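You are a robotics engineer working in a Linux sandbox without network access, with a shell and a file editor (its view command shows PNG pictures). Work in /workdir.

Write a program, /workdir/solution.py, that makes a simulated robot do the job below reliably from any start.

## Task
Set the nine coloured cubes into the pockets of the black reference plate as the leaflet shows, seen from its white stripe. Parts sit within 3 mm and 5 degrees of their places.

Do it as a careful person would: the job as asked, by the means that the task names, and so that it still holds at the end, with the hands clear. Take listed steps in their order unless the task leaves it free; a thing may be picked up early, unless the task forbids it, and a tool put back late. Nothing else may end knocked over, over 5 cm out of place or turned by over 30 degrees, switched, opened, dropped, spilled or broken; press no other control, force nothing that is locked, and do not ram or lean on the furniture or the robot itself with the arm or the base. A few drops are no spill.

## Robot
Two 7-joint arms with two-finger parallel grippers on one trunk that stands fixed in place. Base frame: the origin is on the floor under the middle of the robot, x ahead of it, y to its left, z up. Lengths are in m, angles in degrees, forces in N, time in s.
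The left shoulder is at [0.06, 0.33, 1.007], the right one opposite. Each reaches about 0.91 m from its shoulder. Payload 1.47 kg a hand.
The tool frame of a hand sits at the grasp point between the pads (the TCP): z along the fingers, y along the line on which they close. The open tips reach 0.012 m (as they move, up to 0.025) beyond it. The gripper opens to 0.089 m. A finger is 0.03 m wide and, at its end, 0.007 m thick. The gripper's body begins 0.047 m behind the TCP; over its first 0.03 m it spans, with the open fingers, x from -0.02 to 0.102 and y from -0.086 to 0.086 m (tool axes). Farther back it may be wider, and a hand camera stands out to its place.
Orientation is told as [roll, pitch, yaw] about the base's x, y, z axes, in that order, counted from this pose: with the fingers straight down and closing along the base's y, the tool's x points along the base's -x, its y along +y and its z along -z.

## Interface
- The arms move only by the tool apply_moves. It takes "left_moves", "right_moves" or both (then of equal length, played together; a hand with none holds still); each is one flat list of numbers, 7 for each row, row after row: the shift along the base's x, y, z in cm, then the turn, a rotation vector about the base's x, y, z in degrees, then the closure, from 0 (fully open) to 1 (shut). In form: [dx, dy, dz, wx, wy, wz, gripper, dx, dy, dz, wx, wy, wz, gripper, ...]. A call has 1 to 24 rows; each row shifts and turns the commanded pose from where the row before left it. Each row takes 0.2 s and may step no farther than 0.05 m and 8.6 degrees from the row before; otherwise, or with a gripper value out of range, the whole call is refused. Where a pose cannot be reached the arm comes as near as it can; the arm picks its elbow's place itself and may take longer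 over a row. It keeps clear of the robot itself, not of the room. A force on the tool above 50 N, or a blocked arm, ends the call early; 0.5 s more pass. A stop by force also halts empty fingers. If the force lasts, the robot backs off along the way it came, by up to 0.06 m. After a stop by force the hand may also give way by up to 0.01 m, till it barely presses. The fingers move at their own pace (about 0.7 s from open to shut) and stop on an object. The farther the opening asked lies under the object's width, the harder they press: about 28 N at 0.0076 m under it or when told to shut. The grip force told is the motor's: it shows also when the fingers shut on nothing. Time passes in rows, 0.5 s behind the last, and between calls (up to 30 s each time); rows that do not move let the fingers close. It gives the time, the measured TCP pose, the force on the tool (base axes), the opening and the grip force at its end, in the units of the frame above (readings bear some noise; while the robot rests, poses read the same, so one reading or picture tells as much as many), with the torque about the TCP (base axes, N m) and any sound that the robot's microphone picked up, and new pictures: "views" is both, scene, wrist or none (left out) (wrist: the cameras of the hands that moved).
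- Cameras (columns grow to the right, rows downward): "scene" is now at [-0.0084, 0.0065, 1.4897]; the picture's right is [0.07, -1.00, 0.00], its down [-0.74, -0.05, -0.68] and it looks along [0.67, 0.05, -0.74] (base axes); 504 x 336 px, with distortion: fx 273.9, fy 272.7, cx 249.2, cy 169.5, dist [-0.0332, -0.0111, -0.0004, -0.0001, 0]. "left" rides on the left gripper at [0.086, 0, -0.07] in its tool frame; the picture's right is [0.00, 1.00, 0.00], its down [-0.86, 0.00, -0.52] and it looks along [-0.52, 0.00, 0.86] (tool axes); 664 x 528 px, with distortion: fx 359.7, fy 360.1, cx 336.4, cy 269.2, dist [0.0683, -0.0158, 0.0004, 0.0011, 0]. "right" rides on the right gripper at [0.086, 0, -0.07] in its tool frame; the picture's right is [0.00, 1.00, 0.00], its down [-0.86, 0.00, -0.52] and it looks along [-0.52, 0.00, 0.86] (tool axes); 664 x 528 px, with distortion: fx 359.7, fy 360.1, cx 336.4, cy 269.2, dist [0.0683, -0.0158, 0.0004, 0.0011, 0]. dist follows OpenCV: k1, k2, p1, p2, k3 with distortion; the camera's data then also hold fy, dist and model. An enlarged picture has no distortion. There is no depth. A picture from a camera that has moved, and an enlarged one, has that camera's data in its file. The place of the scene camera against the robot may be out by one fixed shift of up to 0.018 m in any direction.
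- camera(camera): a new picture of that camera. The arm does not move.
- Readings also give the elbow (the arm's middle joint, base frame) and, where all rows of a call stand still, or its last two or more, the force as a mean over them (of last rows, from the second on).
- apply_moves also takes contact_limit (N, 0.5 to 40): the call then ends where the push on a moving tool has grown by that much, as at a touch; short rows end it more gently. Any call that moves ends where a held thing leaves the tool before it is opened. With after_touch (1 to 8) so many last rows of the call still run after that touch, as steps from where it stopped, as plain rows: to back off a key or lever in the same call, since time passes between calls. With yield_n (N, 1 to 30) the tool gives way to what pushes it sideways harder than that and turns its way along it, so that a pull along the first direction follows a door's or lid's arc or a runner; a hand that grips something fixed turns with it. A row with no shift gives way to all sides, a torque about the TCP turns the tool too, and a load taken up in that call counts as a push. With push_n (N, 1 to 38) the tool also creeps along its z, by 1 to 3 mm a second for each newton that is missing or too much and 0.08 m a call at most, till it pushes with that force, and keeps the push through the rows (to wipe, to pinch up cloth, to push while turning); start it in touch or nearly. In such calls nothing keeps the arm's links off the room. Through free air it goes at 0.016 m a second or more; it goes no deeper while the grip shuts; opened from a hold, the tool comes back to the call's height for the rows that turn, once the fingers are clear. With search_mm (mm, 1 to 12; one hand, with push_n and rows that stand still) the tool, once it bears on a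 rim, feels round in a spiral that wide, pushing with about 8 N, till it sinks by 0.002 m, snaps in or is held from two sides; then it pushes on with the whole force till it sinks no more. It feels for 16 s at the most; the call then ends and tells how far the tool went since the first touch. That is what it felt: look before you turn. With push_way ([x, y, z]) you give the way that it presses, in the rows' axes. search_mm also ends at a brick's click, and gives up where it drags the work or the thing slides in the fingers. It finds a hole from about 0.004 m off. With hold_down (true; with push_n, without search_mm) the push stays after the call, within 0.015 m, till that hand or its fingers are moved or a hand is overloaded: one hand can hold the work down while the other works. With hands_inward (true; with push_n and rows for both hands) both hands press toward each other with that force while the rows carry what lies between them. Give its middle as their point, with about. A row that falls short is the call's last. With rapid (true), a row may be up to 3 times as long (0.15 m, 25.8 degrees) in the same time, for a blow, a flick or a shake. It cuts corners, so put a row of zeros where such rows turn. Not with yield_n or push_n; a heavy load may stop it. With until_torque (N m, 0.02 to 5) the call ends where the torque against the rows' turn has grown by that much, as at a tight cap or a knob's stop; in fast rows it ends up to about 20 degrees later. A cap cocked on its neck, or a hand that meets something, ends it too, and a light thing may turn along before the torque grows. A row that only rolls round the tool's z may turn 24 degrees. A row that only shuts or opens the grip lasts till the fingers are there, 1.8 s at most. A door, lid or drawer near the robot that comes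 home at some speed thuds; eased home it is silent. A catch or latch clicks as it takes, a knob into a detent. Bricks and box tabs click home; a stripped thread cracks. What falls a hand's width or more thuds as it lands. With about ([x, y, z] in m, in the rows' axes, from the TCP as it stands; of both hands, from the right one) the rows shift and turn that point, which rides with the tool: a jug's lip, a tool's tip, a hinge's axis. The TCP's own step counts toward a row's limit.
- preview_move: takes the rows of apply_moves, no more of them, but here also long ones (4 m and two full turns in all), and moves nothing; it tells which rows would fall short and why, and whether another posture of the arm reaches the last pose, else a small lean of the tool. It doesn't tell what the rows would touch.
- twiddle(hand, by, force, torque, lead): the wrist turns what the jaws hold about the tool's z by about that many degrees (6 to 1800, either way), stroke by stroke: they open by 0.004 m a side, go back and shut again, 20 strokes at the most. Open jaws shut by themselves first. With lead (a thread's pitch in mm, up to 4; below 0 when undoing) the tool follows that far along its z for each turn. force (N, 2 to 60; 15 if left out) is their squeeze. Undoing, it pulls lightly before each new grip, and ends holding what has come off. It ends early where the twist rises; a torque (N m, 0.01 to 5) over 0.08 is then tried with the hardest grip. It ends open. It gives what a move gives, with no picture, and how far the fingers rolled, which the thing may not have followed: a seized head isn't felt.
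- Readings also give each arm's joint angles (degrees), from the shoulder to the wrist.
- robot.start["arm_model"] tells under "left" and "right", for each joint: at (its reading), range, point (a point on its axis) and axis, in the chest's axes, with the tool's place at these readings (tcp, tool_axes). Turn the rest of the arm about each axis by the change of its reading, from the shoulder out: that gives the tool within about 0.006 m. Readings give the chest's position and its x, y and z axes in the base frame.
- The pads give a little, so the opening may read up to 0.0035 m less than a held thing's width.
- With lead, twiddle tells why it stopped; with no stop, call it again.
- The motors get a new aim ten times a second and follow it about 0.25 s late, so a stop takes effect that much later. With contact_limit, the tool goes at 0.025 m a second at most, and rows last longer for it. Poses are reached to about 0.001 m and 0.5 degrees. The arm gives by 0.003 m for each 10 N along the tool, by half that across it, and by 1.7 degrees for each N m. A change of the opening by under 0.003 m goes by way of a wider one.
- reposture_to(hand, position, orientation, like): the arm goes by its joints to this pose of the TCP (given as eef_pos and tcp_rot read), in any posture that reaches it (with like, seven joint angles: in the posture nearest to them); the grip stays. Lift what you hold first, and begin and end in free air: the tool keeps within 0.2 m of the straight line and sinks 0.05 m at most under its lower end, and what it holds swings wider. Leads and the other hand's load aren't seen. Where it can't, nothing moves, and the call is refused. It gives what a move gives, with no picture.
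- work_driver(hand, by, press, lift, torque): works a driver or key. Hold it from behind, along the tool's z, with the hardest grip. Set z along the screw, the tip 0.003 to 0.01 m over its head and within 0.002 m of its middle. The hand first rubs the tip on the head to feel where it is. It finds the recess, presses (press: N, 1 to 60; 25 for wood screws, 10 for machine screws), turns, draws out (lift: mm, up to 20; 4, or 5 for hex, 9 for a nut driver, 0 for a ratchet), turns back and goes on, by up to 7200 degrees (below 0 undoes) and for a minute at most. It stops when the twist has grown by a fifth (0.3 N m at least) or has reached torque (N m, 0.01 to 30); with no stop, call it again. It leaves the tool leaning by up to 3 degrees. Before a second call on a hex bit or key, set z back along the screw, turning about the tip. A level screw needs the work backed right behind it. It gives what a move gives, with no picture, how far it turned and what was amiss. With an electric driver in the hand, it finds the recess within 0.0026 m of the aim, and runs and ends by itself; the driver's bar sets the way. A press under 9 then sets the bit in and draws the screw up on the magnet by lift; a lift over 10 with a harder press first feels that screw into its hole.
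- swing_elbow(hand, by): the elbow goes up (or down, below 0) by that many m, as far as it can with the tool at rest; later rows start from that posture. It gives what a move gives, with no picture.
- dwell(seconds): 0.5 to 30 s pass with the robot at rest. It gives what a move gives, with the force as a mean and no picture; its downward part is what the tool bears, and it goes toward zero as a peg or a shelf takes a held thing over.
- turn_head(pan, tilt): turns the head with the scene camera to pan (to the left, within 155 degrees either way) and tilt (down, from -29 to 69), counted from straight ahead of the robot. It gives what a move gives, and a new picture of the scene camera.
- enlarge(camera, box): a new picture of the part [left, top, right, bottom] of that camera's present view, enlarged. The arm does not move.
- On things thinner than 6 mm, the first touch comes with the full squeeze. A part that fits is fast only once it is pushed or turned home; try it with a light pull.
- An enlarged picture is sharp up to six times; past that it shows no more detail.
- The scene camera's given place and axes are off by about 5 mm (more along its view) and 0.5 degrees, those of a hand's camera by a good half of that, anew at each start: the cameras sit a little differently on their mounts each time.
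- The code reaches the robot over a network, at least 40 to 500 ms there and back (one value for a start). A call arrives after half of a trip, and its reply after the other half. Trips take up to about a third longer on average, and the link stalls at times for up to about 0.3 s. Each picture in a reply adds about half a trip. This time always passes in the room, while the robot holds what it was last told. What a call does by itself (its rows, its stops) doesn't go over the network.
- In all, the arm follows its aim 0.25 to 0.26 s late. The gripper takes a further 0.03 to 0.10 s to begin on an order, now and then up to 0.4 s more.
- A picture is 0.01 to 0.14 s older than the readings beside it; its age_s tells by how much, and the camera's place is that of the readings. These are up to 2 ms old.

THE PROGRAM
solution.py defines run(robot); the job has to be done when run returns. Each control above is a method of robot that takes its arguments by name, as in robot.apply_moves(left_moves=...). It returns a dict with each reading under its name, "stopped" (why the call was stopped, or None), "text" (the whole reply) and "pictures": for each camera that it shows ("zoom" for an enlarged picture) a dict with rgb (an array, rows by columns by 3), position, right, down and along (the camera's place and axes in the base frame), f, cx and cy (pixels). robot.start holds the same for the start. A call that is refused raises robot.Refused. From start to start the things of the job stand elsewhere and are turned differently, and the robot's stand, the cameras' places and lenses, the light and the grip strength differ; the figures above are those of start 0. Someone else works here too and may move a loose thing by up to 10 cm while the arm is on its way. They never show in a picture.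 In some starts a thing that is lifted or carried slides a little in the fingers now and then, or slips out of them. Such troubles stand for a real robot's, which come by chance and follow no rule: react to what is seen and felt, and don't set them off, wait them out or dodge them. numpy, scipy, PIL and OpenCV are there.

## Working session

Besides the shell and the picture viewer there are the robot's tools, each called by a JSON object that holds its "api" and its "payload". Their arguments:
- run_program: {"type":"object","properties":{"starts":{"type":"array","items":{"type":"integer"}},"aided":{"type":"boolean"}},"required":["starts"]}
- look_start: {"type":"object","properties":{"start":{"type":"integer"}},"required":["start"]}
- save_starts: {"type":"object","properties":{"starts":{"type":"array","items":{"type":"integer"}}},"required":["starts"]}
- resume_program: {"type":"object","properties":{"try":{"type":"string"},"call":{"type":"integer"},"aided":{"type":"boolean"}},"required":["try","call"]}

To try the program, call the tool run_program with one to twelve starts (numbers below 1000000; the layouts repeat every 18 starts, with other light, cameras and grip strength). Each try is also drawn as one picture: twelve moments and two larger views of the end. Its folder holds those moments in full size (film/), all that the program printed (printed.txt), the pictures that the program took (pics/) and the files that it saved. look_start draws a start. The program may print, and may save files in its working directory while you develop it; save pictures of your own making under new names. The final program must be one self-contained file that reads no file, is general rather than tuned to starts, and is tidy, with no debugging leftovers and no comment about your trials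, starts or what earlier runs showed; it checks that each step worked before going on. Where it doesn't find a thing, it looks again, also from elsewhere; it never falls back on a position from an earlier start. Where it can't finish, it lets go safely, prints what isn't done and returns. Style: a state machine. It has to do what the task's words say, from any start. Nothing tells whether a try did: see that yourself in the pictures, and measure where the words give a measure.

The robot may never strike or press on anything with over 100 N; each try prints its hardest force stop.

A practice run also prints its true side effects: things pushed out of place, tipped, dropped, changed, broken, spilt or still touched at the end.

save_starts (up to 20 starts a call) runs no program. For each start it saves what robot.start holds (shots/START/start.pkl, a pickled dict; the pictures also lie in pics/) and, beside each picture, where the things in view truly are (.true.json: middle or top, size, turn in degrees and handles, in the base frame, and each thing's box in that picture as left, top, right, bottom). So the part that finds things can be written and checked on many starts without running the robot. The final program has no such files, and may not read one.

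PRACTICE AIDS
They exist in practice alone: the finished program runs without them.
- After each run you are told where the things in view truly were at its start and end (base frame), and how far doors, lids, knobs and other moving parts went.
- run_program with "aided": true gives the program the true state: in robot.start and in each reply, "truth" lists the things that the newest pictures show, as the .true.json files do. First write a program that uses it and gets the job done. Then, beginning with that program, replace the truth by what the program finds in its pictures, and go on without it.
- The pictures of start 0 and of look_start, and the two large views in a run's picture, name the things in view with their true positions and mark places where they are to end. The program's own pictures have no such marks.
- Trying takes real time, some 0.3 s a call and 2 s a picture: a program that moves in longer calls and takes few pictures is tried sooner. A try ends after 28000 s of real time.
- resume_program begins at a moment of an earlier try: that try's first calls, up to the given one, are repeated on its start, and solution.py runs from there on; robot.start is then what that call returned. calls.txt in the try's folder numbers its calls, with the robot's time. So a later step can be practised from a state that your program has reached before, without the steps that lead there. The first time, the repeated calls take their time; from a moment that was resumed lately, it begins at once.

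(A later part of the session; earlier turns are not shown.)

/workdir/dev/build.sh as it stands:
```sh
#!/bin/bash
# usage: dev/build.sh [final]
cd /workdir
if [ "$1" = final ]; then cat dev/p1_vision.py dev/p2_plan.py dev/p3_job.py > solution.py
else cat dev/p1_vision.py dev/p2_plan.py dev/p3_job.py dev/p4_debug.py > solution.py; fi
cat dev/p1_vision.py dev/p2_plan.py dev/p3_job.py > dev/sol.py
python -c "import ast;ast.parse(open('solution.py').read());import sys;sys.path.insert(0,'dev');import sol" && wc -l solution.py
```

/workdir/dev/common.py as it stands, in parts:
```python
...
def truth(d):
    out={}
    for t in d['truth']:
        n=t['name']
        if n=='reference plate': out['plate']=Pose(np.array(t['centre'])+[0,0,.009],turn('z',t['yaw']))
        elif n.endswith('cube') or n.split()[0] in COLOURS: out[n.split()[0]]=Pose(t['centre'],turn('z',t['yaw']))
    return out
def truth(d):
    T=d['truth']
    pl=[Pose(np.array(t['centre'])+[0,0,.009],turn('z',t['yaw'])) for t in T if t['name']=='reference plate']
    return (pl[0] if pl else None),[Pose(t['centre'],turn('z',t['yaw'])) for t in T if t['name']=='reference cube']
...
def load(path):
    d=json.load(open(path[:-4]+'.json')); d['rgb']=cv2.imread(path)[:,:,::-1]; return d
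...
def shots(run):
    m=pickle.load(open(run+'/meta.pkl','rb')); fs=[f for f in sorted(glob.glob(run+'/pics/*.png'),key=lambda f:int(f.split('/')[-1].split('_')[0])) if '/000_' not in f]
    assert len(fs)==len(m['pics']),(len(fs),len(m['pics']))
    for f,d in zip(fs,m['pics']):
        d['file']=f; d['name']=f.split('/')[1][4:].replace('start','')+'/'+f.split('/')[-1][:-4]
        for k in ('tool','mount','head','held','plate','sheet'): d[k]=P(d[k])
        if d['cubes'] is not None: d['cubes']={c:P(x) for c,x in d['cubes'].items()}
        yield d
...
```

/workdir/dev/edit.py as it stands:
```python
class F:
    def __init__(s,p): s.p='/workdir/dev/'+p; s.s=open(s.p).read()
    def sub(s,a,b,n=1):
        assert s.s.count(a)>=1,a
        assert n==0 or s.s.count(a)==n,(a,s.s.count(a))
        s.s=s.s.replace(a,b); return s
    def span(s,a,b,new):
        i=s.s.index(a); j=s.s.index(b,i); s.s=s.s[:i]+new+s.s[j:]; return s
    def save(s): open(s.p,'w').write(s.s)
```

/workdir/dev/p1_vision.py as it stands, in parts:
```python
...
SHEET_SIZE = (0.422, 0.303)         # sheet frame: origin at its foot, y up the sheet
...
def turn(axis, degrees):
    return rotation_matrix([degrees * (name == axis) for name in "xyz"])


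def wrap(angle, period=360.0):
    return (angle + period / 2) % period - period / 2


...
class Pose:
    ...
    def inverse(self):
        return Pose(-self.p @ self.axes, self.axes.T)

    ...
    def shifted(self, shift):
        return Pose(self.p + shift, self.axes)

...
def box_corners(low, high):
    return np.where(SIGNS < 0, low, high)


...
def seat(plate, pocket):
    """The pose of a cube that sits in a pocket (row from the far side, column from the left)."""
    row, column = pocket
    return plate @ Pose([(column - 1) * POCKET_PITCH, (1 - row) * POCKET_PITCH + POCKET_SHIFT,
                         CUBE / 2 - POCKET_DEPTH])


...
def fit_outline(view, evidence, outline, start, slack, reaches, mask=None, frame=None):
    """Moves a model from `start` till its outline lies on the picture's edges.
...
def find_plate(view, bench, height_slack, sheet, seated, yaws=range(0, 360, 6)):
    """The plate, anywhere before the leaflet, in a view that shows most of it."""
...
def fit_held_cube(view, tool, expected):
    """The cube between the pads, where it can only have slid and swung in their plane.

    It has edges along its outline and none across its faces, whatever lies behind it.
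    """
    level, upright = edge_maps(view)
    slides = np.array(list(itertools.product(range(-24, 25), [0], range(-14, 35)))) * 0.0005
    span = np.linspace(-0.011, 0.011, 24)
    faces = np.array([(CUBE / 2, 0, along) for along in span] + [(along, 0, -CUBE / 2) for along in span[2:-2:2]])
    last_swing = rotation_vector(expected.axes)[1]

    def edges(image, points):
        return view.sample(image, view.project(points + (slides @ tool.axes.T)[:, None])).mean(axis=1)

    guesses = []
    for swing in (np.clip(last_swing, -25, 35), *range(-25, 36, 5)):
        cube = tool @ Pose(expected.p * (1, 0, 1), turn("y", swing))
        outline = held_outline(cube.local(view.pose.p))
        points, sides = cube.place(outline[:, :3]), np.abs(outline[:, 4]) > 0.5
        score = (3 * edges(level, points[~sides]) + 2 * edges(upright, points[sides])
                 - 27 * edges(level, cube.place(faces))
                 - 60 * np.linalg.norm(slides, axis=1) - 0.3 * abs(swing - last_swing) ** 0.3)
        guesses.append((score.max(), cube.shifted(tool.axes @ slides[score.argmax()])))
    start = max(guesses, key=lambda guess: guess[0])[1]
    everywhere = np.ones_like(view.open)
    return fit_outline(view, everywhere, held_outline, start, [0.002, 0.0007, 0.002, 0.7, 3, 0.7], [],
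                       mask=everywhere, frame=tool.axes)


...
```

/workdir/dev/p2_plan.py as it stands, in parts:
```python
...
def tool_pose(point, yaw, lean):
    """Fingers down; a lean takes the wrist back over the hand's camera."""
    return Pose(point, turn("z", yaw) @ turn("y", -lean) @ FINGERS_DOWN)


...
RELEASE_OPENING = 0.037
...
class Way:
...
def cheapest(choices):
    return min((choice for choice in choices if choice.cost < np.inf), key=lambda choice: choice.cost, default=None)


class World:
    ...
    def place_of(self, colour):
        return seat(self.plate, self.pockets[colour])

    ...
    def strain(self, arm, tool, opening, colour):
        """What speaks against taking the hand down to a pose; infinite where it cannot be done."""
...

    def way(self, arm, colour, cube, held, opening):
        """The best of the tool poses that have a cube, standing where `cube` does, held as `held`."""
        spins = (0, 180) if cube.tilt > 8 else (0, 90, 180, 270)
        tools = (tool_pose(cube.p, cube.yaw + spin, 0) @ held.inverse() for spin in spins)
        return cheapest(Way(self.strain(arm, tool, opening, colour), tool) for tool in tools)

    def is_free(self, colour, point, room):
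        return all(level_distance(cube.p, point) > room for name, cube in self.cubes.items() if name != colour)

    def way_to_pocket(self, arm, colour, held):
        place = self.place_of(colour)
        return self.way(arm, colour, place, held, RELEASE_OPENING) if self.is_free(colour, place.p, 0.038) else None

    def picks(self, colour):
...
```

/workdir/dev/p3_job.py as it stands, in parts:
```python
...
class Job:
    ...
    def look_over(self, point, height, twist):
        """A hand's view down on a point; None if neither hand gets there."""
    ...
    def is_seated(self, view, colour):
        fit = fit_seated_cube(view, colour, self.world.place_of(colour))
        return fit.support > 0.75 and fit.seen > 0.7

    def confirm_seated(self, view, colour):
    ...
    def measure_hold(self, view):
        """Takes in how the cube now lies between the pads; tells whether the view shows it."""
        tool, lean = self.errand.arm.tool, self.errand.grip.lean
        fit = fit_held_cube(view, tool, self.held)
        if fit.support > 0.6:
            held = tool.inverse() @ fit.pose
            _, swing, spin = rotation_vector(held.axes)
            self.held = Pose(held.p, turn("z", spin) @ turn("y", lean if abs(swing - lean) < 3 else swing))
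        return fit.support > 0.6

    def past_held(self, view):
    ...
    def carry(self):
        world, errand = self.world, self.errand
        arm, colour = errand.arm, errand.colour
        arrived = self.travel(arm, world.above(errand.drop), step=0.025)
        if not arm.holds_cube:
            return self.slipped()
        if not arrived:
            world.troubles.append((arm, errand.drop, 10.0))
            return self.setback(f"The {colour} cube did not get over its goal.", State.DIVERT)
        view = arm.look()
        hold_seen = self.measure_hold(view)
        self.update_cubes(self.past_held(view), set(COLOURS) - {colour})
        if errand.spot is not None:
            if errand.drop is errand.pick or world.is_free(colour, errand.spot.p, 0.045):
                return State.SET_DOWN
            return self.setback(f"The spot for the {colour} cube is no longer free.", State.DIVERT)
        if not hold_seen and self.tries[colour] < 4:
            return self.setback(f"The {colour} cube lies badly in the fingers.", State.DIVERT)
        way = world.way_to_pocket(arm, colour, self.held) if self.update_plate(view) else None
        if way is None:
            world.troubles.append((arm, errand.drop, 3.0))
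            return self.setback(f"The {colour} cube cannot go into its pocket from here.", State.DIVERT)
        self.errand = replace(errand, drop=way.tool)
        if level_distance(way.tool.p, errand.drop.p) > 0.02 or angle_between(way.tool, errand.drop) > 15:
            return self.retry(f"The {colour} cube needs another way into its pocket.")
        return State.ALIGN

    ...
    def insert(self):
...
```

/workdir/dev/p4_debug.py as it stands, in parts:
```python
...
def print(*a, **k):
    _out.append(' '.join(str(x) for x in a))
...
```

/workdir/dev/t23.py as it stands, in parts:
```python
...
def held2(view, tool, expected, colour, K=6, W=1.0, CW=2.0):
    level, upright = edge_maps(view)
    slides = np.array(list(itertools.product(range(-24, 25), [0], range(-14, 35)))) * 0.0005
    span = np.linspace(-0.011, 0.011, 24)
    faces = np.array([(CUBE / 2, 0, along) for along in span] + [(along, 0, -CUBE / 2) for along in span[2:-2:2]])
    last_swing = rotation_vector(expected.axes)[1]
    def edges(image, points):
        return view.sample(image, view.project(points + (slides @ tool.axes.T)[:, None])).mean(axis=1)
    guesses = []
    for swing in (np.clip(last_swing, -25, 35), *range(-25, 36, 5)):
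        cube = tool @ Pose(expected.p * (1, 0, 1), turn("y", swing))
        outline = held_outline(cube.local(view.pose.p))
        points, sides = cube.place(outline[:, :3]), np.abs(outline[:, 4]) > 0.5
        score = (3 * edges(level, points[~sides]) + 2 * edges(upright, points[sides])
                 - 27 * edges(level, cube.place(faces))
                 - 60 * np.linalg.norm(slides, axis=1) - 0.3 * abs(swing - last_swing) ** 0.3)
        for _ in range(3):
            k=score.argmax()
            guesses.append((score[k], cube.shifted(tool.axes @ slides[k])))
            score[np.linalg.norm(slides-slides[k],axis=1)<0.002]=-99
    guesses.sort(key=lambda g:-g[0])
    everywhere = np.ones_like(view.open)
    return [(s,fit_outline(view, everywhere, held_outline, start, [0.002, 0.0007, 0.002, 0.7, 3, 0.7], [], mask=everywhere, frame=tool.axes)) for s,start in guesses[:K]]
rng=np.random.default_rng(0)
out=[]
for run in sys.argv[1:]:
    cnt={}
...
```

```bash
cd /workdir && python - <<'E'
import sys; sys.path.insert(0,'/workdir/dev')
from edit import F
F('p1_vision.py').sub('''        guesses.append((score.max(), cube.shifted(tool.axes @ slides[score.argmax()])))
    start = max(guesses, key=lambda guess: guess[0])[1]
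    everywhere = np.ones_like(view.open)
    return fit_outline(view, everywhere, held_outline, start, [0.002, 0.0007, 0.002, 0.7, 3, 0.7], [],
                       mask=everywhere, frame=tool.axes)
''','''        for _ in range(3):
            slide = slides[score.argmax()]
            guesses.append((score.max(), cube.shifted(tool.axes @ slide)))
            score[np.linalg.norm(slides - slide, axis=1) < 0.002] = -np.inf
    everywhere = np.ones_like(view.open)
    fits = [(score, fit_outline(view, everywhere, held_outline, start, [0.002, 0.0007, 0.002, 0.7, 3, 0.7], [],
                                mask=everywhere, frame=tool.axes))
            for score, start in sorted(guesses, key=lambda guess: -guess[0])[:8]]
    return max(fits, key=lambda each: each[0] + 5 * each[1].support)[1]
''').save()
F('p2_plan.py').sub('''    def way(self, arm, colour, cube, held, opening):
        """The best of the tool poses that have a cube, standing where `cube` does, held as `held`."""
        spins = (0, 180) if cube.tilt > 8 else (0, 90, 180, 270)
        tools = (tool_pose(cube.p, cube.yaw + spin, 0) @ held.inverse() for spin in spins)
        return cheapest(Way(self.strain(arm, tool, opening, colour), tool) for tool in tools)
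''','''    def way(self, arm, colour, cube, held, opening, turn_cost=0.0):
        """The best of the tool poses that have a cube, standing where `cube` does, held as `held`."""
        spins = (0, 180) if cube.tilt > 8 else (0, 90, 180, 270)
        tools = (tool_pose(cube.p, cube.yaw + spin, 0) @ held.inverse() for spin in spins)
        return cheapest(Way(self.strain(arm, tool, opening, colour) + turn_cost * abs(tool.yaw - arm.tool.yaw), tool)
                        for tool in tools)
''').sub('''    def way_to_pocket(self, arm, colour, held):
        place = self.place_of(colour)
        return self.way(arm, colour, place, held, RELEASE_OPENING) if self.is_free(colour, place.p, 0.038) else None
''','''    def way_to_pocket(self, arm, colour, held, turn_cost=0.0):
        place = self.place_of(colour)
        if not self.is_free(colour, place.p, 0.038):
            return None
        return self.way(arm, colour, place, held, RELEASE_OPENING, turn_cost)
''').save()
F('p3_job.py').sub("world.way_to_pocket(arm, colour, self.held) if","world.way_to_pocket(arm, colour, self.held, turn_cost=0.025) if").sub('''        if fit.support > 0.6:
            held =''','''        if fit.support > 0.7:
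            held =''').sub("        return fit.support > 0.6\n","        return fit.support > 0.7\n").save()
E
dev/build.sh; cat dev/p4_debug.py; ls runs/012_start22; sed -n 30,52p runs/012_start22/calls.txt | cut -c1-220; grep -n -m40 "" runs/012_start22/log.txt | cut -c1-220 | tail -28
```

```text
1751 solution.py


# ---- development log (not part of the final program)
import time as _time, pickle as _pickle
np.set_printoptions(precision=1, suppress=True, linewidth=220)
def _p(x): return 'None' if x is None else '(%.1f %.1f %.1f y%.1f t%.1f)' % (*(x.p*1000), x.yaw, x.tilt)
def _a(x): return None if x is None else (x.p.copy(), x.axes.copy())
_T = [0.0]; _calls = [0]; _state = ['']; _job = [None]; _meta = {'pics': [], 'moves': [], 'calls': []}; _out = []
_print = print
def print(*a, **k):
    _out.append(' '.join(str(x) for x in a))
def _wrap_state(name):
    f = getattr(Job, name)
    def g(self):
        t = _time.process_time(); _state[0] = name
        try: nxt = f(self)
        except Exception:
            import traceback; print('EXC', traceback.format_exc()); raise
        e = self.errand; w = self.world; o = ''
        if name == 'prepare': o = ' '.join('%s mount p %s r %s' % (a.name, np.array2string(a.mount.p*1000, precision=2), np.array2string(rotation_vector(a.mount.axes), precision=3)) for a in self.arms)
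        if name == 'read_leaflet' and w: o = _p(w.sheet) + ' ' + ' '.join(w.pockets)
        if name == 'measure_plate' and w: o = 'plate %s bench %.4f head %s sheet %s' % (_p(w.plate), w.bench, self.head.correction.p*1000, _p(w.sheet))
        if name == 'survey': o = ' '.join('%s(%.0f %.0f %.0f)' % (c[:2], *(x.p*1000)) + ('T%.0f' % x.tilt if x.tilt > 4 else '') for c, x in w.cubes.items() if c not in w.seated)
        if name in ('choose', 'divert') and e and nxt in (State.APPROACH, State.CARRY): o = '%s %s %s pick %s tw%.0f drop %s tw%.0f spot %s cost %.1f' % (e.colour, e.arm.name, (e.grip.lean, e.grip.offset, e.grip.opening), _p(e.pick), e.arm.twist(e.pick), _p(e.drop), e.arm.twist(e.drop), e.spot is not None, e.cost)
        if name == 'approach': o = '%s %s' % (_p(w.cubes.get(e.colour)), (e.grip.lean, e.grip.offset, e.grip.opening))
        if name == 'grasp': o = 'off %s w%.1f' % ((e.arm.tool.p-e.pick.p)*1000, e.arm.width*1000)
        if name in ('carry', 'align', 'insert', 'set_down') and e: o = 'held %s %s off %s' % (self.held.p*1000, rotation_vector(self.held.axes), (e.arm.tool.p-e.drop.p)*1000) + (' plate ' + _p(w.plate) if name == 'align' else '')
        print('[%d %.0fs %.1fc] %s>%s %s' % (_calls[0], _T[0], _time.process_time()-t, name, nxt.name, o))
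        return nxt
    setattr(Job, name, g)
for _s in State:
    if _s is not State.DONE: _wrap_state(_s.name.lower())
_read = Arm.read
def _logged_read(self, reply):
    _read(self, reply)
    if _meta['calls']: _meta['calls'][-1].update(hand=self.name, tool=_a(self.tool), width=self.width, force=reply.get(self.name + '_contact_force'), joints=reply.get(self.name + '_joint angles'))
Arm.read = _logged_read
_play = Arm.play
def _logged_play(self, poses, **k):
    start = self.tool; ok = _play(self, poses, **k)
    _meta['moves'].append(dict(call=_calls[0], state=_state[0], hand=self.name, start=_a(start), aim=_a(poses[-1]), tool=_a(self.tool), ok=ok, rows=len(poses), options=k, closure=self.closure))
    return ok
Arm.play = _logged_play
class _Spy:
    def __init__(s, r): s._r = r; s.start = r.start; s.Refused = r.Refused
    def __getattr__(s, n):
        def f(**k):
            r = getattr(s._r, n)(**k); _calls[0] += 1; _T[0] = r.get('t', _T[0])
            why = str(r.get('stopped') or '')
            _meta['calls'].append(dict(call=_calls[0], name=n, state=_state[0], t=_T[0], stopped=why, sound=[(x, v) for x, v in r.items() if 'sound' in x or 'heard' in x], text=r.get('text') if why else None))
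            if why: print('   call', _calls[0], n, 'SEARCH' if 'search_mm' in k else '', 'touch ' + why[8:18] if 'as much as was asked' in why else why[:170])
            if _meta['calls'][-1]['sound']: print('   call', _calls[0], _meta['calls'][-1]['sound'])
            if any('out of reach' in x for x in r): print('   call', _calls[0], [str(v)[:200] for x, v in r.items() if 'out of reach' in x])
            if n == 'dwell': print('   call', _calls[0], 'dwell')
            if n == 'preview_move' and any('fall short' in x for x in r): print('   preview', [str(v)[:200] for x, v in r.items() if 'fall short' in x])
            j = _job[0]; w = j.world
            for cam in r.get('pictures') or {}:
                arm = next((a for a in j.arms if a.name == cam), None)
                _meta['pics'].append(dict(call=_calls[0], cam=cam, state=_state[0], truth=r.get('truth'), head=_a(j.head.correction), held=_a(j.held),
                    tool=arm and _a(arm.tool), mount=arm and _a(arm.mount), width=arm and arm.width, holds=arm and arm.holds_cube,
                    colour=j.errand and j.errand.colour, lean=j.errand and j.errand.grip.lean, plate=w and _a(w.plate), sheet=w and _a(w.sheet), bench=w and w.bench,
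                    seated=w and set(w.seated), pockets=w and dict(w.pockets), cubes=w and {c: _a(x) for c, x in w.cubes.items()}))
            return r
        return f
def run(robot):
    _meta['start_truth'] = robot.start.get('truth')
    try:
        _job[0] = Job(_Spy(robot)); _job[0].run()
    finally:
        _pickle.dump(_meta, open('meta.pkl', 'wb')); open('log.txt', 'w').write('\n'.join(_out) + '\n')
        notes = [x for x in _out if not x.startswith(('[', '   call'))]
        _print(' | '.join(dict.fromkeys(x[:90] for x in notes))[:900], '| setbacks', _job[0].setbacks, 'searches', sum('SEARCH' in x and 'call' in x for x in _out))
calls.txt
film
film.png
log.txt
meta.pkl
pics
printed.txt
solution.py
30 43.2 s enlarge
31 43.4 s enlarge
32 45.2 s enlarge
33 45.6 s preview_move
34 50.9 s apply_moves
35 51.0 s camera
36 52.7 s apply_moves
37 55.3 s apply_moves
38 56.3 s apply_moves
39 58.1 s apply_moves
40 63.5 s apply_moves
41 64.5 s apply_moves
42 64.5 s camera
43 66.5 s apply_moves
44 68.5 s apply_moves
45 68.6 s camera
46 70.4 s apply_moves
47 88.0 s apply_moves
48 89.5 s apply_moves
49 91.3 s apply_moves
50 91.3 s camera
51 94.4 s apply_moves
52 95.4 s reposture_to
13:[42 64s 1.0c] carry>ALIGN held [ 0.9 -0.1 29.5] [-0. 14.  0.] off [ 0.9 -0.1 47.6]
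14:[45 68s 0.1c] align>INSERT held [ 0.9 -0.1 29.5] [-0. 14.  0.] off [ 0.5 -0.4 13.5] plate (478.7 324.3 868.3 y-32.6 t0.0)
15:   call 46 apply_moves  touch in row 6 (
16:[47 88s 0.0c] insert>RELEASE held [ 0.9 -0.1 29.5] [-0. 14.  0.] off [-1.8 -4.4 -0.1]
17:[50 91s 0.2c] release>SURVEY 
18:[55 95s 1.9c] survey>CHOOSE re(370 26 865) or(541 16 866) ye(434 85 865) gr(485 16 868) bl(424 25 866) pi(526 -42 866) br(473 159 870) wh(475 -153 865)
19:[56 95s 0.0c] choose>APPROACH white left (0, 0.0, 0.046) pick (474.7 -153.4 891.0 y22.5 t0.0) tw72 drop (506.4 365.8 899.5 y56.4 t0.0) tw52 spot False cost 0.7
20:[59 104s 0.9c] approach>GRASP (474.4 -152.8 865.0 y23.1 t0.3) (0, 0.0, 0.046)
21:[62 110s 0.0c] grasp>CARRY off [-0.3  1.   0. ] w30.3
22:[65 117s 0.8c] carry>ALIGN held [ 1.1 -0.  25.4] [ 0.   0.  -0.1] off [-0.2  0.5 52.1]
23:[72 123s 0.7c] align>INSERT held [ 1.1 -0.  25.4] [ 0.   0.  -0.1] off [-0.2 -0.2 15.2] plate (477.2 321.6 868.6 y-33.7 t0.0)
24:[73 126s 0.0c] insert>RELEASE held [ 1.1 -0.  25.4] [ 0.   0.  -0.1] off [ 0.5  0.1 -0.1]
25:[76 129s 0.2c] release>SURVEY 
26:[80 133s 1.7c] survey>CHOOSE re(370 26 864) or(541 16 866) ye(434 85 865) gr(485 16 868) bl(424 25 866) pi(526 -42 866) br(475 159 868)
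27:[81 133s 0.0c] choose>APPROACH green left (0, 0.0, 0.046) pick (485.3 16.2 894.0 y-7.2 t0.0) tw29 drop (467.5 391.9 899.1 y56.3 t0.0) tw48 spot False cost 0.7
28:[84 140s 0.8c] approach>GRASP (483.9 16.0 869.8 y-7.5 t0.3) (0, 0.0, 0.046)
29:[87 146s 0.0c] grasp>CARRY off [0.3 0.4 0.2] w30.1
30:[90 152s 0.8c] carry>ALIGN held [ 0.6 -0.2 26.4] [0.  0.  0.1] off [ 0.9 -0.3 50.8]
31:[99 160s 1.0c] align>INSERT held [ 0.6 -0.2 26.4] [0.  0.  0.1] off [-0.6  0.4 13.1] plate (477.2 321.6 868.2 y-33.7 t0.0)
32:[100 164s 0.0c] insert>RELEASE held [ 0.6 -0.2 26.4] [0.  0.  0.1] off [-0.1  0.9  0.2]
33:[103 166s 0.3c] release>SURVEY 
34:[108 170s 1.9c] survey>CHOOSE re(370 26 864) or(542 16 865) ye(434 85 865) bl(424 25 866) pi(527 -42 866) br(474 159 869)
35:[109 170s 0.1c] choose>APPROACH yellow left (0, 0.0, 0.046) pick (433.9 84.6 891.0 y6.6 t0.0) tw40 drop (519.9 300.7 899.4 y56.3 t0.0) tw60 spot False cost 0.3
36:[112 177s 0.6c] approach>GRASP (431.2 83.5 868.9 y5.8 t0.2) (0, 0.0, 0.046)
37:[115 182s 0.0c] grasp>CARRY off [0.3 0.5 0.6] w30.1
38:[118 187s 0.8c] carry>ALIGN held [ 1.4 -0.2 25.7] [ 0.   0.  -0.2] off [-0.5 -3.  52.1]
39:[123 193s 0.7c] align>INSERT held [ 1.4 -0.2 25.7] [ 0.   0.  -0.2] off [-0.3 -0.6 14.1] plate (476.8 321.9 868.5 y-33.7 t0.0)
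40:[124 196s 0.0c] insert>RELEASE held [ 1.4 -0.2 25.7] [ 0.   0.  -0.2] off [0.3 0.3 0.2]
```

```bash
cd /workdir && cat > dev/t25.py <<'E'
from common import *
N=0; D=[]
for run in sys.argv[1:]:
    m=pickle.load(open(run+'/meta.pkl','rb')); C={c['call']:c for c in m['calls']}
    for mv in m['moves']:
        if mv['state']!='insert': continue
        N+=1; s,t=Pose(*mv['start']),Pose(*mv['tool']); d=(t.p-s.p)*1000
        H=np.array([0,0,.028]); dc=(t.place(H)-s.place(H))*1000
        nx=C.get(mv['call']+1)
        if nx['state']=='insert':
            print(run[5:],mv['call'],mv['hand'],'desc',dc,'then',(Pose(*nx['tool']).p-t.p)*1000,'F',C[mv['call']]['force'],'dt',round(nx['t']-C[mv['call']]['t']))
        else: D.append(dc)
D=np.array(D); print(N, np.percentile(np.linalg.norm(D[:,:2],axis=1),[50,80,90,97,100]))
E
python dev/t25.py runs/009* runs/010* runs/012*
```

```text
009_start20 198 left desc [-0.2 -0.4 -4.2] then [-0.7  0.8 -9.6] F [-0.9, -0.1, -0.4] dt 3
009_start20 221 left desc [-0.1 -0.  -5.4] then [-0.2  0.  -9.5] F [-0.8, 0.2, 0.0] dt 3
009_start26 296 right desc [0.6 0.1 0.3] then [ -2.5  -1.1 -10.8] F [-2.4, -1.4, 2.6] dt 3
009_start26 325 right desc [ 0.6  0.7 -4.8] then [ 0.9 -0.1 -9.9] F [1.6, -1.2, 1.3] dt 3
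009_start28 227 right desc [-0.2 -0.4 -5.1] then [-2.1 -1.  -8.8] F [-1.5, -1.1, -1.1] dt 18
009_start34 156 left desc [ 1.3  0.1 -3.5] then [ -4.4   1.2 -10.8] F [0.2, -0.5, -0.1] dt 18
009_start34 180 left desc [ 0.4 -0.9 -4.7] then [-2.6  0.8 -9.1] F [0.6, -0.2, -1.0] dt 7
010_start21 147 left desc [ 0.6 -0.4 -4.7] then [-2.5  0.  -9.1] F [-0.5, -0.2, -1.2] dt 6
010_start25 258 right desc [ 0.2  0.4 -0.3] then [ -2.5   2.5 -11. ] F [-0.2, -0.6, 0.3] dt 4
010_start30 84 right desc [ 0.2  0.3 -3. ] then [-2.3 -1.6 -8.8] F [0.6, 0.7, -0.1] dt 6
010_start33 214 left desc [ 0.1 -0.1 -1. ] then [  3.1   2.  -11.2] F [-0.6, 0.2, 0.7] dt 5
010_start35 165 left desc [ 0.6  0.4 -3.9] then [-3.1  0.2 -8.8] F [-1.1, -0.1, 0.3] dt 6
010_start35 240 right desc [ -0.5   0.3 -12.3] then [ 0.  -3.3  0.1] F [-1.9, -0.7, 3.8] dt 8
012_start18 130 left desc [ 1.4 -0.4 -4.4] then [-1.8 -0.5 -9.9] F [0.0, 0.2, 0.5] dt 3
012_start22 46 left desc [ 0.8  0.3 -4.2] then [-2.9 -4.6 -9.4] F [-0.6, 0.2, -0.3] dt 18
012_start29 33 right desc [-0.1  0.2 -4.8] then [-1.6 -2.8 -8.6] F [1.4, -0.5, 0.2] dt 5
012_start29 96 right desc [-0.1 -0.5 -5.2] then [-2.2 -1.7 -9.1] F [-0.6, -0.9, -0.4] dt 6
012_start29 118 right desc [ 0.3 -0.3 -3.5] then [-0.6  0.2 -9.8] F [-1.1, -1.4, 0.6] dt 3
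012_start30 58 right desc [-0.1  0.5 -6.3] then [-1.3 -2.3 -8.7] F [-0.9, -0.3, -0.4] dt 6
012_start31 78 left desc [ 0.6 -0.5 -6.2] then [-2.4  0.6 -8.5] F [0.6, -0.1, -0.3] dt 6
012_start33 122 left desc [ 0.5  1.1 -5.1] then [-3.3 -0.5 -9.8] F [0.3, -0.5, -0.3] dt 6
012_start33 211 left desc [-0.3 -0.5 -3.6] then [-4.6 -0.3 -9.1] F [0.5, 0.7, -0.9] dt 7
012_start35 139 left desc [ 0.2  0.1 -4.4] then [-2.4  0.3 -9.1] F [-1.3, 0.3, -0.9] dt 7
182 [0.6 0.9 1.1 1.3 1.4]
```

```bash
cd /workdir && cat > dev/t26.py <<'E'
from common import *
np.set_printoptions(precision=2)
R=[]
for run in sys.argv[1:]:
    m=pickle.load(open(run+'/meta.pkl','rb')); C={c['call']:c for c in m['calls']}
    S={d['call']:d for d in shots(run)}
    for mv in m['moves']:
        if mv['state']!='insert': continue
        d=S.get(mv['call']-1)
        if d is None or not d['truth']: continue
        pl,cs=truth(d)
        if pl is None: continue
        T=d['tool']; t=min(cs,key=lambda c:np.linalg.norm(c.p-T.p)); L=turn('z',T.yaw)
        pk=seat(pl,d['pockets'][d['colour']])
        s,e=Pose(*mv['start']),Pose(*mv['tool']); H=d['held'].p
        searched=C[mv['call']+1]['state']=='insert'
        R.append(np.r_[((t.p-pk.p)@L)[:2]*1000, (((T@d['held']).p-t.p)@L)[:2]*1000, ((e.place(H)-s.place(H))@L)[:2]*1000, (e.place(H)-s.place(H))[:2]*1000, wrap(t.yaw-pk.yaw,90), d['lean'], searched, 1 if mv['hand']=='left' else -1, ((t.p-pk.p))[:2]*1000])
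R=np.array(R)
print('cube-pocket(tool) | est-true cube | drift tool | drift base | yaw lean searched side | cube-pocket base')
for name,sel in (('all',R[:,10]>=0),('plain',R[:,10]==0),('searched',R[:,10]==1),('left',R[:,11]==1),('right',R[:,11]==-1),('lean0',R[:,9]==0),('lean>0',R[:,9]>0)):
    print(name,sel.sum(),R[sel].mean(0)); print('   sd',R[sel].std(0))
print(R[R[:,10]==1][:,[0,1,2,3,4,5,8,9,11]])
E
python dev/t26.py runs/010* runs/012*
```

```text
cube-pocket(tool) | est-true cube | drift tool | drift base | yaw lean searched side | cube-pocket base
all 146 [ 0.08 -0.08 -0.26 -0.03  0.1  -0.14  0.2  -0.02 -0.03  4.86  0.11  0.4   0.07 -0.05]
   sd [0.78 0.64 0.55 0.47 0.47 0.53 0.49 0.5  0.45 6.82 0.31 0.92 0.74 0.68]
plain 130 [ 0.06 -0.1  -0.22 -0.04  0.11 -0.15  0.19 -0.03 -0.02  4.97  0.    0.43  0.04 -0.04]
   sd [0.65 0.62 0.52 0.48 0.47 0.53 0.49 0.5  0.45 6.9  0.   0.9  0.6  0.67]
searched 16 [ 0.21  0.12 -0.51  0.06  0.09 -0.08  0.28  0.06 -0.12  3.94  1.    0.12  0.29 -0.17]
   sd [1.47 0.74 0.71 0.45 0.45 0.52 0.46 0.45 0.48 6.05 0.   0.99 1.44 0.77]
left 102 [ 0.02 -0.13 -0.29 -0.01  0.15 -0.17  0.25 -0.04 -0.04  3.65  0.09  1.    0.02 -0.05]
   sd [0.77 0.62 0.52 0.49 0.49 0.49 0.48 0.48 0.44 6.09 0.28 0.   0.72 0.68]
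right 44 [ 0.22  0.03 -0.18 -0.07  0.   -0.06  0.07  0.01  0.    7.66  0.16 -1.    0.2  -0.06]
   sd [0.79 0.66 0.61 0.42 0.41 0.6  0.47 0.55 0.48 7.56 0.37 0.   0.77 0.69]
lean0 89 [ 0.14 -0.07 -0.34  0.02  0.11 -0.12  0.21 -0.01 -0.06  0.    0.12  0.57  0.1  -0.06]
   sd [0.82 0.62 0.53 0.46 0.49 0.52 0.49 0.5  0.43 0.   0.33 0.82 0.78 0.68]
lean>0 57 [-0.02 -0.09 -0.13 -0.1   0.1  -0.17  0.18 -0.04  0.02 12.44  0.09  0.12  0.03 -0.04]
   sd [0.7  0.66 0.56 0.48 0.44 0.53 0.48 0.5  0.48 4.99 0.28 0.99 0.67 0.69]
[[-0.1  -0.   -0.19 -0.34  0.66 -0.4   0.    0.    1.  ]
 [ 3.29 -0.41 -2.63  0.42 -0.    0.41  1.    0.   -1.  ]
 [ 1.36  0.65 -0.05 -0.14  0.03  0.36  0.    0.   -1.  ]
 [-4.17  1.59  0.01 -0.35  0.02 -0.14  0.    0.    1.  ]
 [ 0.52 -0.19 -0.66  0.54  0.52  0.49 -1.    0.    1.  ]
 [ 0.8   0.28 -1.34  0.64 -0.54  0.25  0.    0.   -1.  ]
 [ 1.44 -0.18 -1.08  0.77 -0.2  -1.44  0.    0.    1.  ]
 [-0.03  0.32 -0.39 -0.63  0.73 -0.52  0.   14.    1.  ]
 [ 0.16  0.16 -0.8  -0.04  0.07  0.21  0.   14.   -1.  ]
 [ 0.66  1.75 -0.72 -0.21  0.29 -0.37  0.    0.   -1.  ]
 [ 0.38  0.36 -0.46 -0.09  0.   -0.42  0.   14.   -1.  ]
 [ 0.48  0.16  0.35 -0.27 -0.28  0.39  0.    0.   -1.  ]
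 [-1.04 -1.21 -0.22  0.82 -0.49 -0.61  0.    7.    1.  ]
 [-0.48 -0.06 -0.1  -0.02  1.07  0.56  0.    0.    1.  ]
 [ 0.36 -0.7  -0.23 -0.45 -0.55 -0.2  -1.   14.    1.  ]
 [-0.26 -0.63  0.38  0.39  0.13  0.13 -1.    0.    1.  ]]
```

```bash
cd /workdir && awk 'length>120{print FILENAME":"FNR": "$0}' dev/p1_vision.py dev/p2_plan.py dev/p3_job.py; python -m pyflakes dev/sol.py 2>&1 | head; cat dev/ev.py
```

```text
dev/p1_vision.py:615:     """For the top with its cubes, the stripe and the surroundings: the area in sight, and the share that looks right."""
dev/p3_job.py:224:         corners = box_corners((-SHEET_SIZE[0] / 2 - 0.04, -0.04, 0), (SHEET_SIZE[0] / 2 + 0.04, SHEET_SIZE[1] + 0.04, 0))
dev/p3_job.py:244:                 plate = self.find_plate(self.look_over(rough.p, 0.16, twist), 0.02, yaws=rough.yaw + np.arange(-4, 5, 2))
python3.13: No module named pyflakes
from common import *
for run in sys.argv[1:]:
    m=pickle.load(open(run+'/meta.pkl','rb')); log=open(run+'/log.txt').read()
    res='no truth'
    for d in m['pics'][::-1]:
        if not d['truth']: continue
        pl,cs=truth(d)
        if pl and len(cs)==9:
            e=[(np.linalg.norm(c.p-seat(pl,(k//3,k%3)).p)*1000,abs(wrap(c.yaw-pl.yaw,90))) for k,c in enumerate(cs)]
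            res='worst %.1fmm %.0fdeg'%tuple(np.max(e,axis=0)); break
    F=max(np.linalg.norm(c['force']) for c in m['calls'] if c.get('force') is not None)
    print(run,res,'relays',log.count('set_down>'),'searches',log.count('apply_moves SEARCH'),'maxF %.0f'%F,'cpu max',max(map(float,re.findall(r'([\d.]+)c\]',log))),'max cost',max(map(float,re.findall(r'cost ([\d.]+)',log)),default=0))
```

```bash
cd /workdir && python - <<'E'
import sys; sys.path.insert(0,'/workdir/dev')
from edit import F
F('p1_vision.py').sub('"""For the top with its cubes, the stripe and the surroundings: the area in sight, and the share that looks right."""','"""For the top with its cubes, the stripe and the surroundings: the area in sight and the share that fits."""').save()
F('p3_job.py').sub('''        corners = box_corners((-SHEET_SIZE[0] / 2 - 0.04, -0.04, 0), (SHEET_SIZE[0] / 2 + 0.04, SHEET_SIZE[1] + 0.04, 0))
''','''        (width, height), margin = SHEET_SIZE, 0.04
        corners = box_corners((-width / 2 - margin, -margin, 0), (width / 2 + margin, height + margin, 0))
''').sub('''                plate = self.find_plate(self.look_over(rough.p, 0.16, twist), 0.02, yaws=rough.yaw + np.arange(-4, 5, 2))
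''','''                view = self.look_over(rough.p, 0.16, twist)
                plate = self.find_plate(view, 0.02, yaws=rough.yaw + np.arange(-4, 5, 2))
''').save()
E
dev/build.sh
```

```text
1753 solution.py
```

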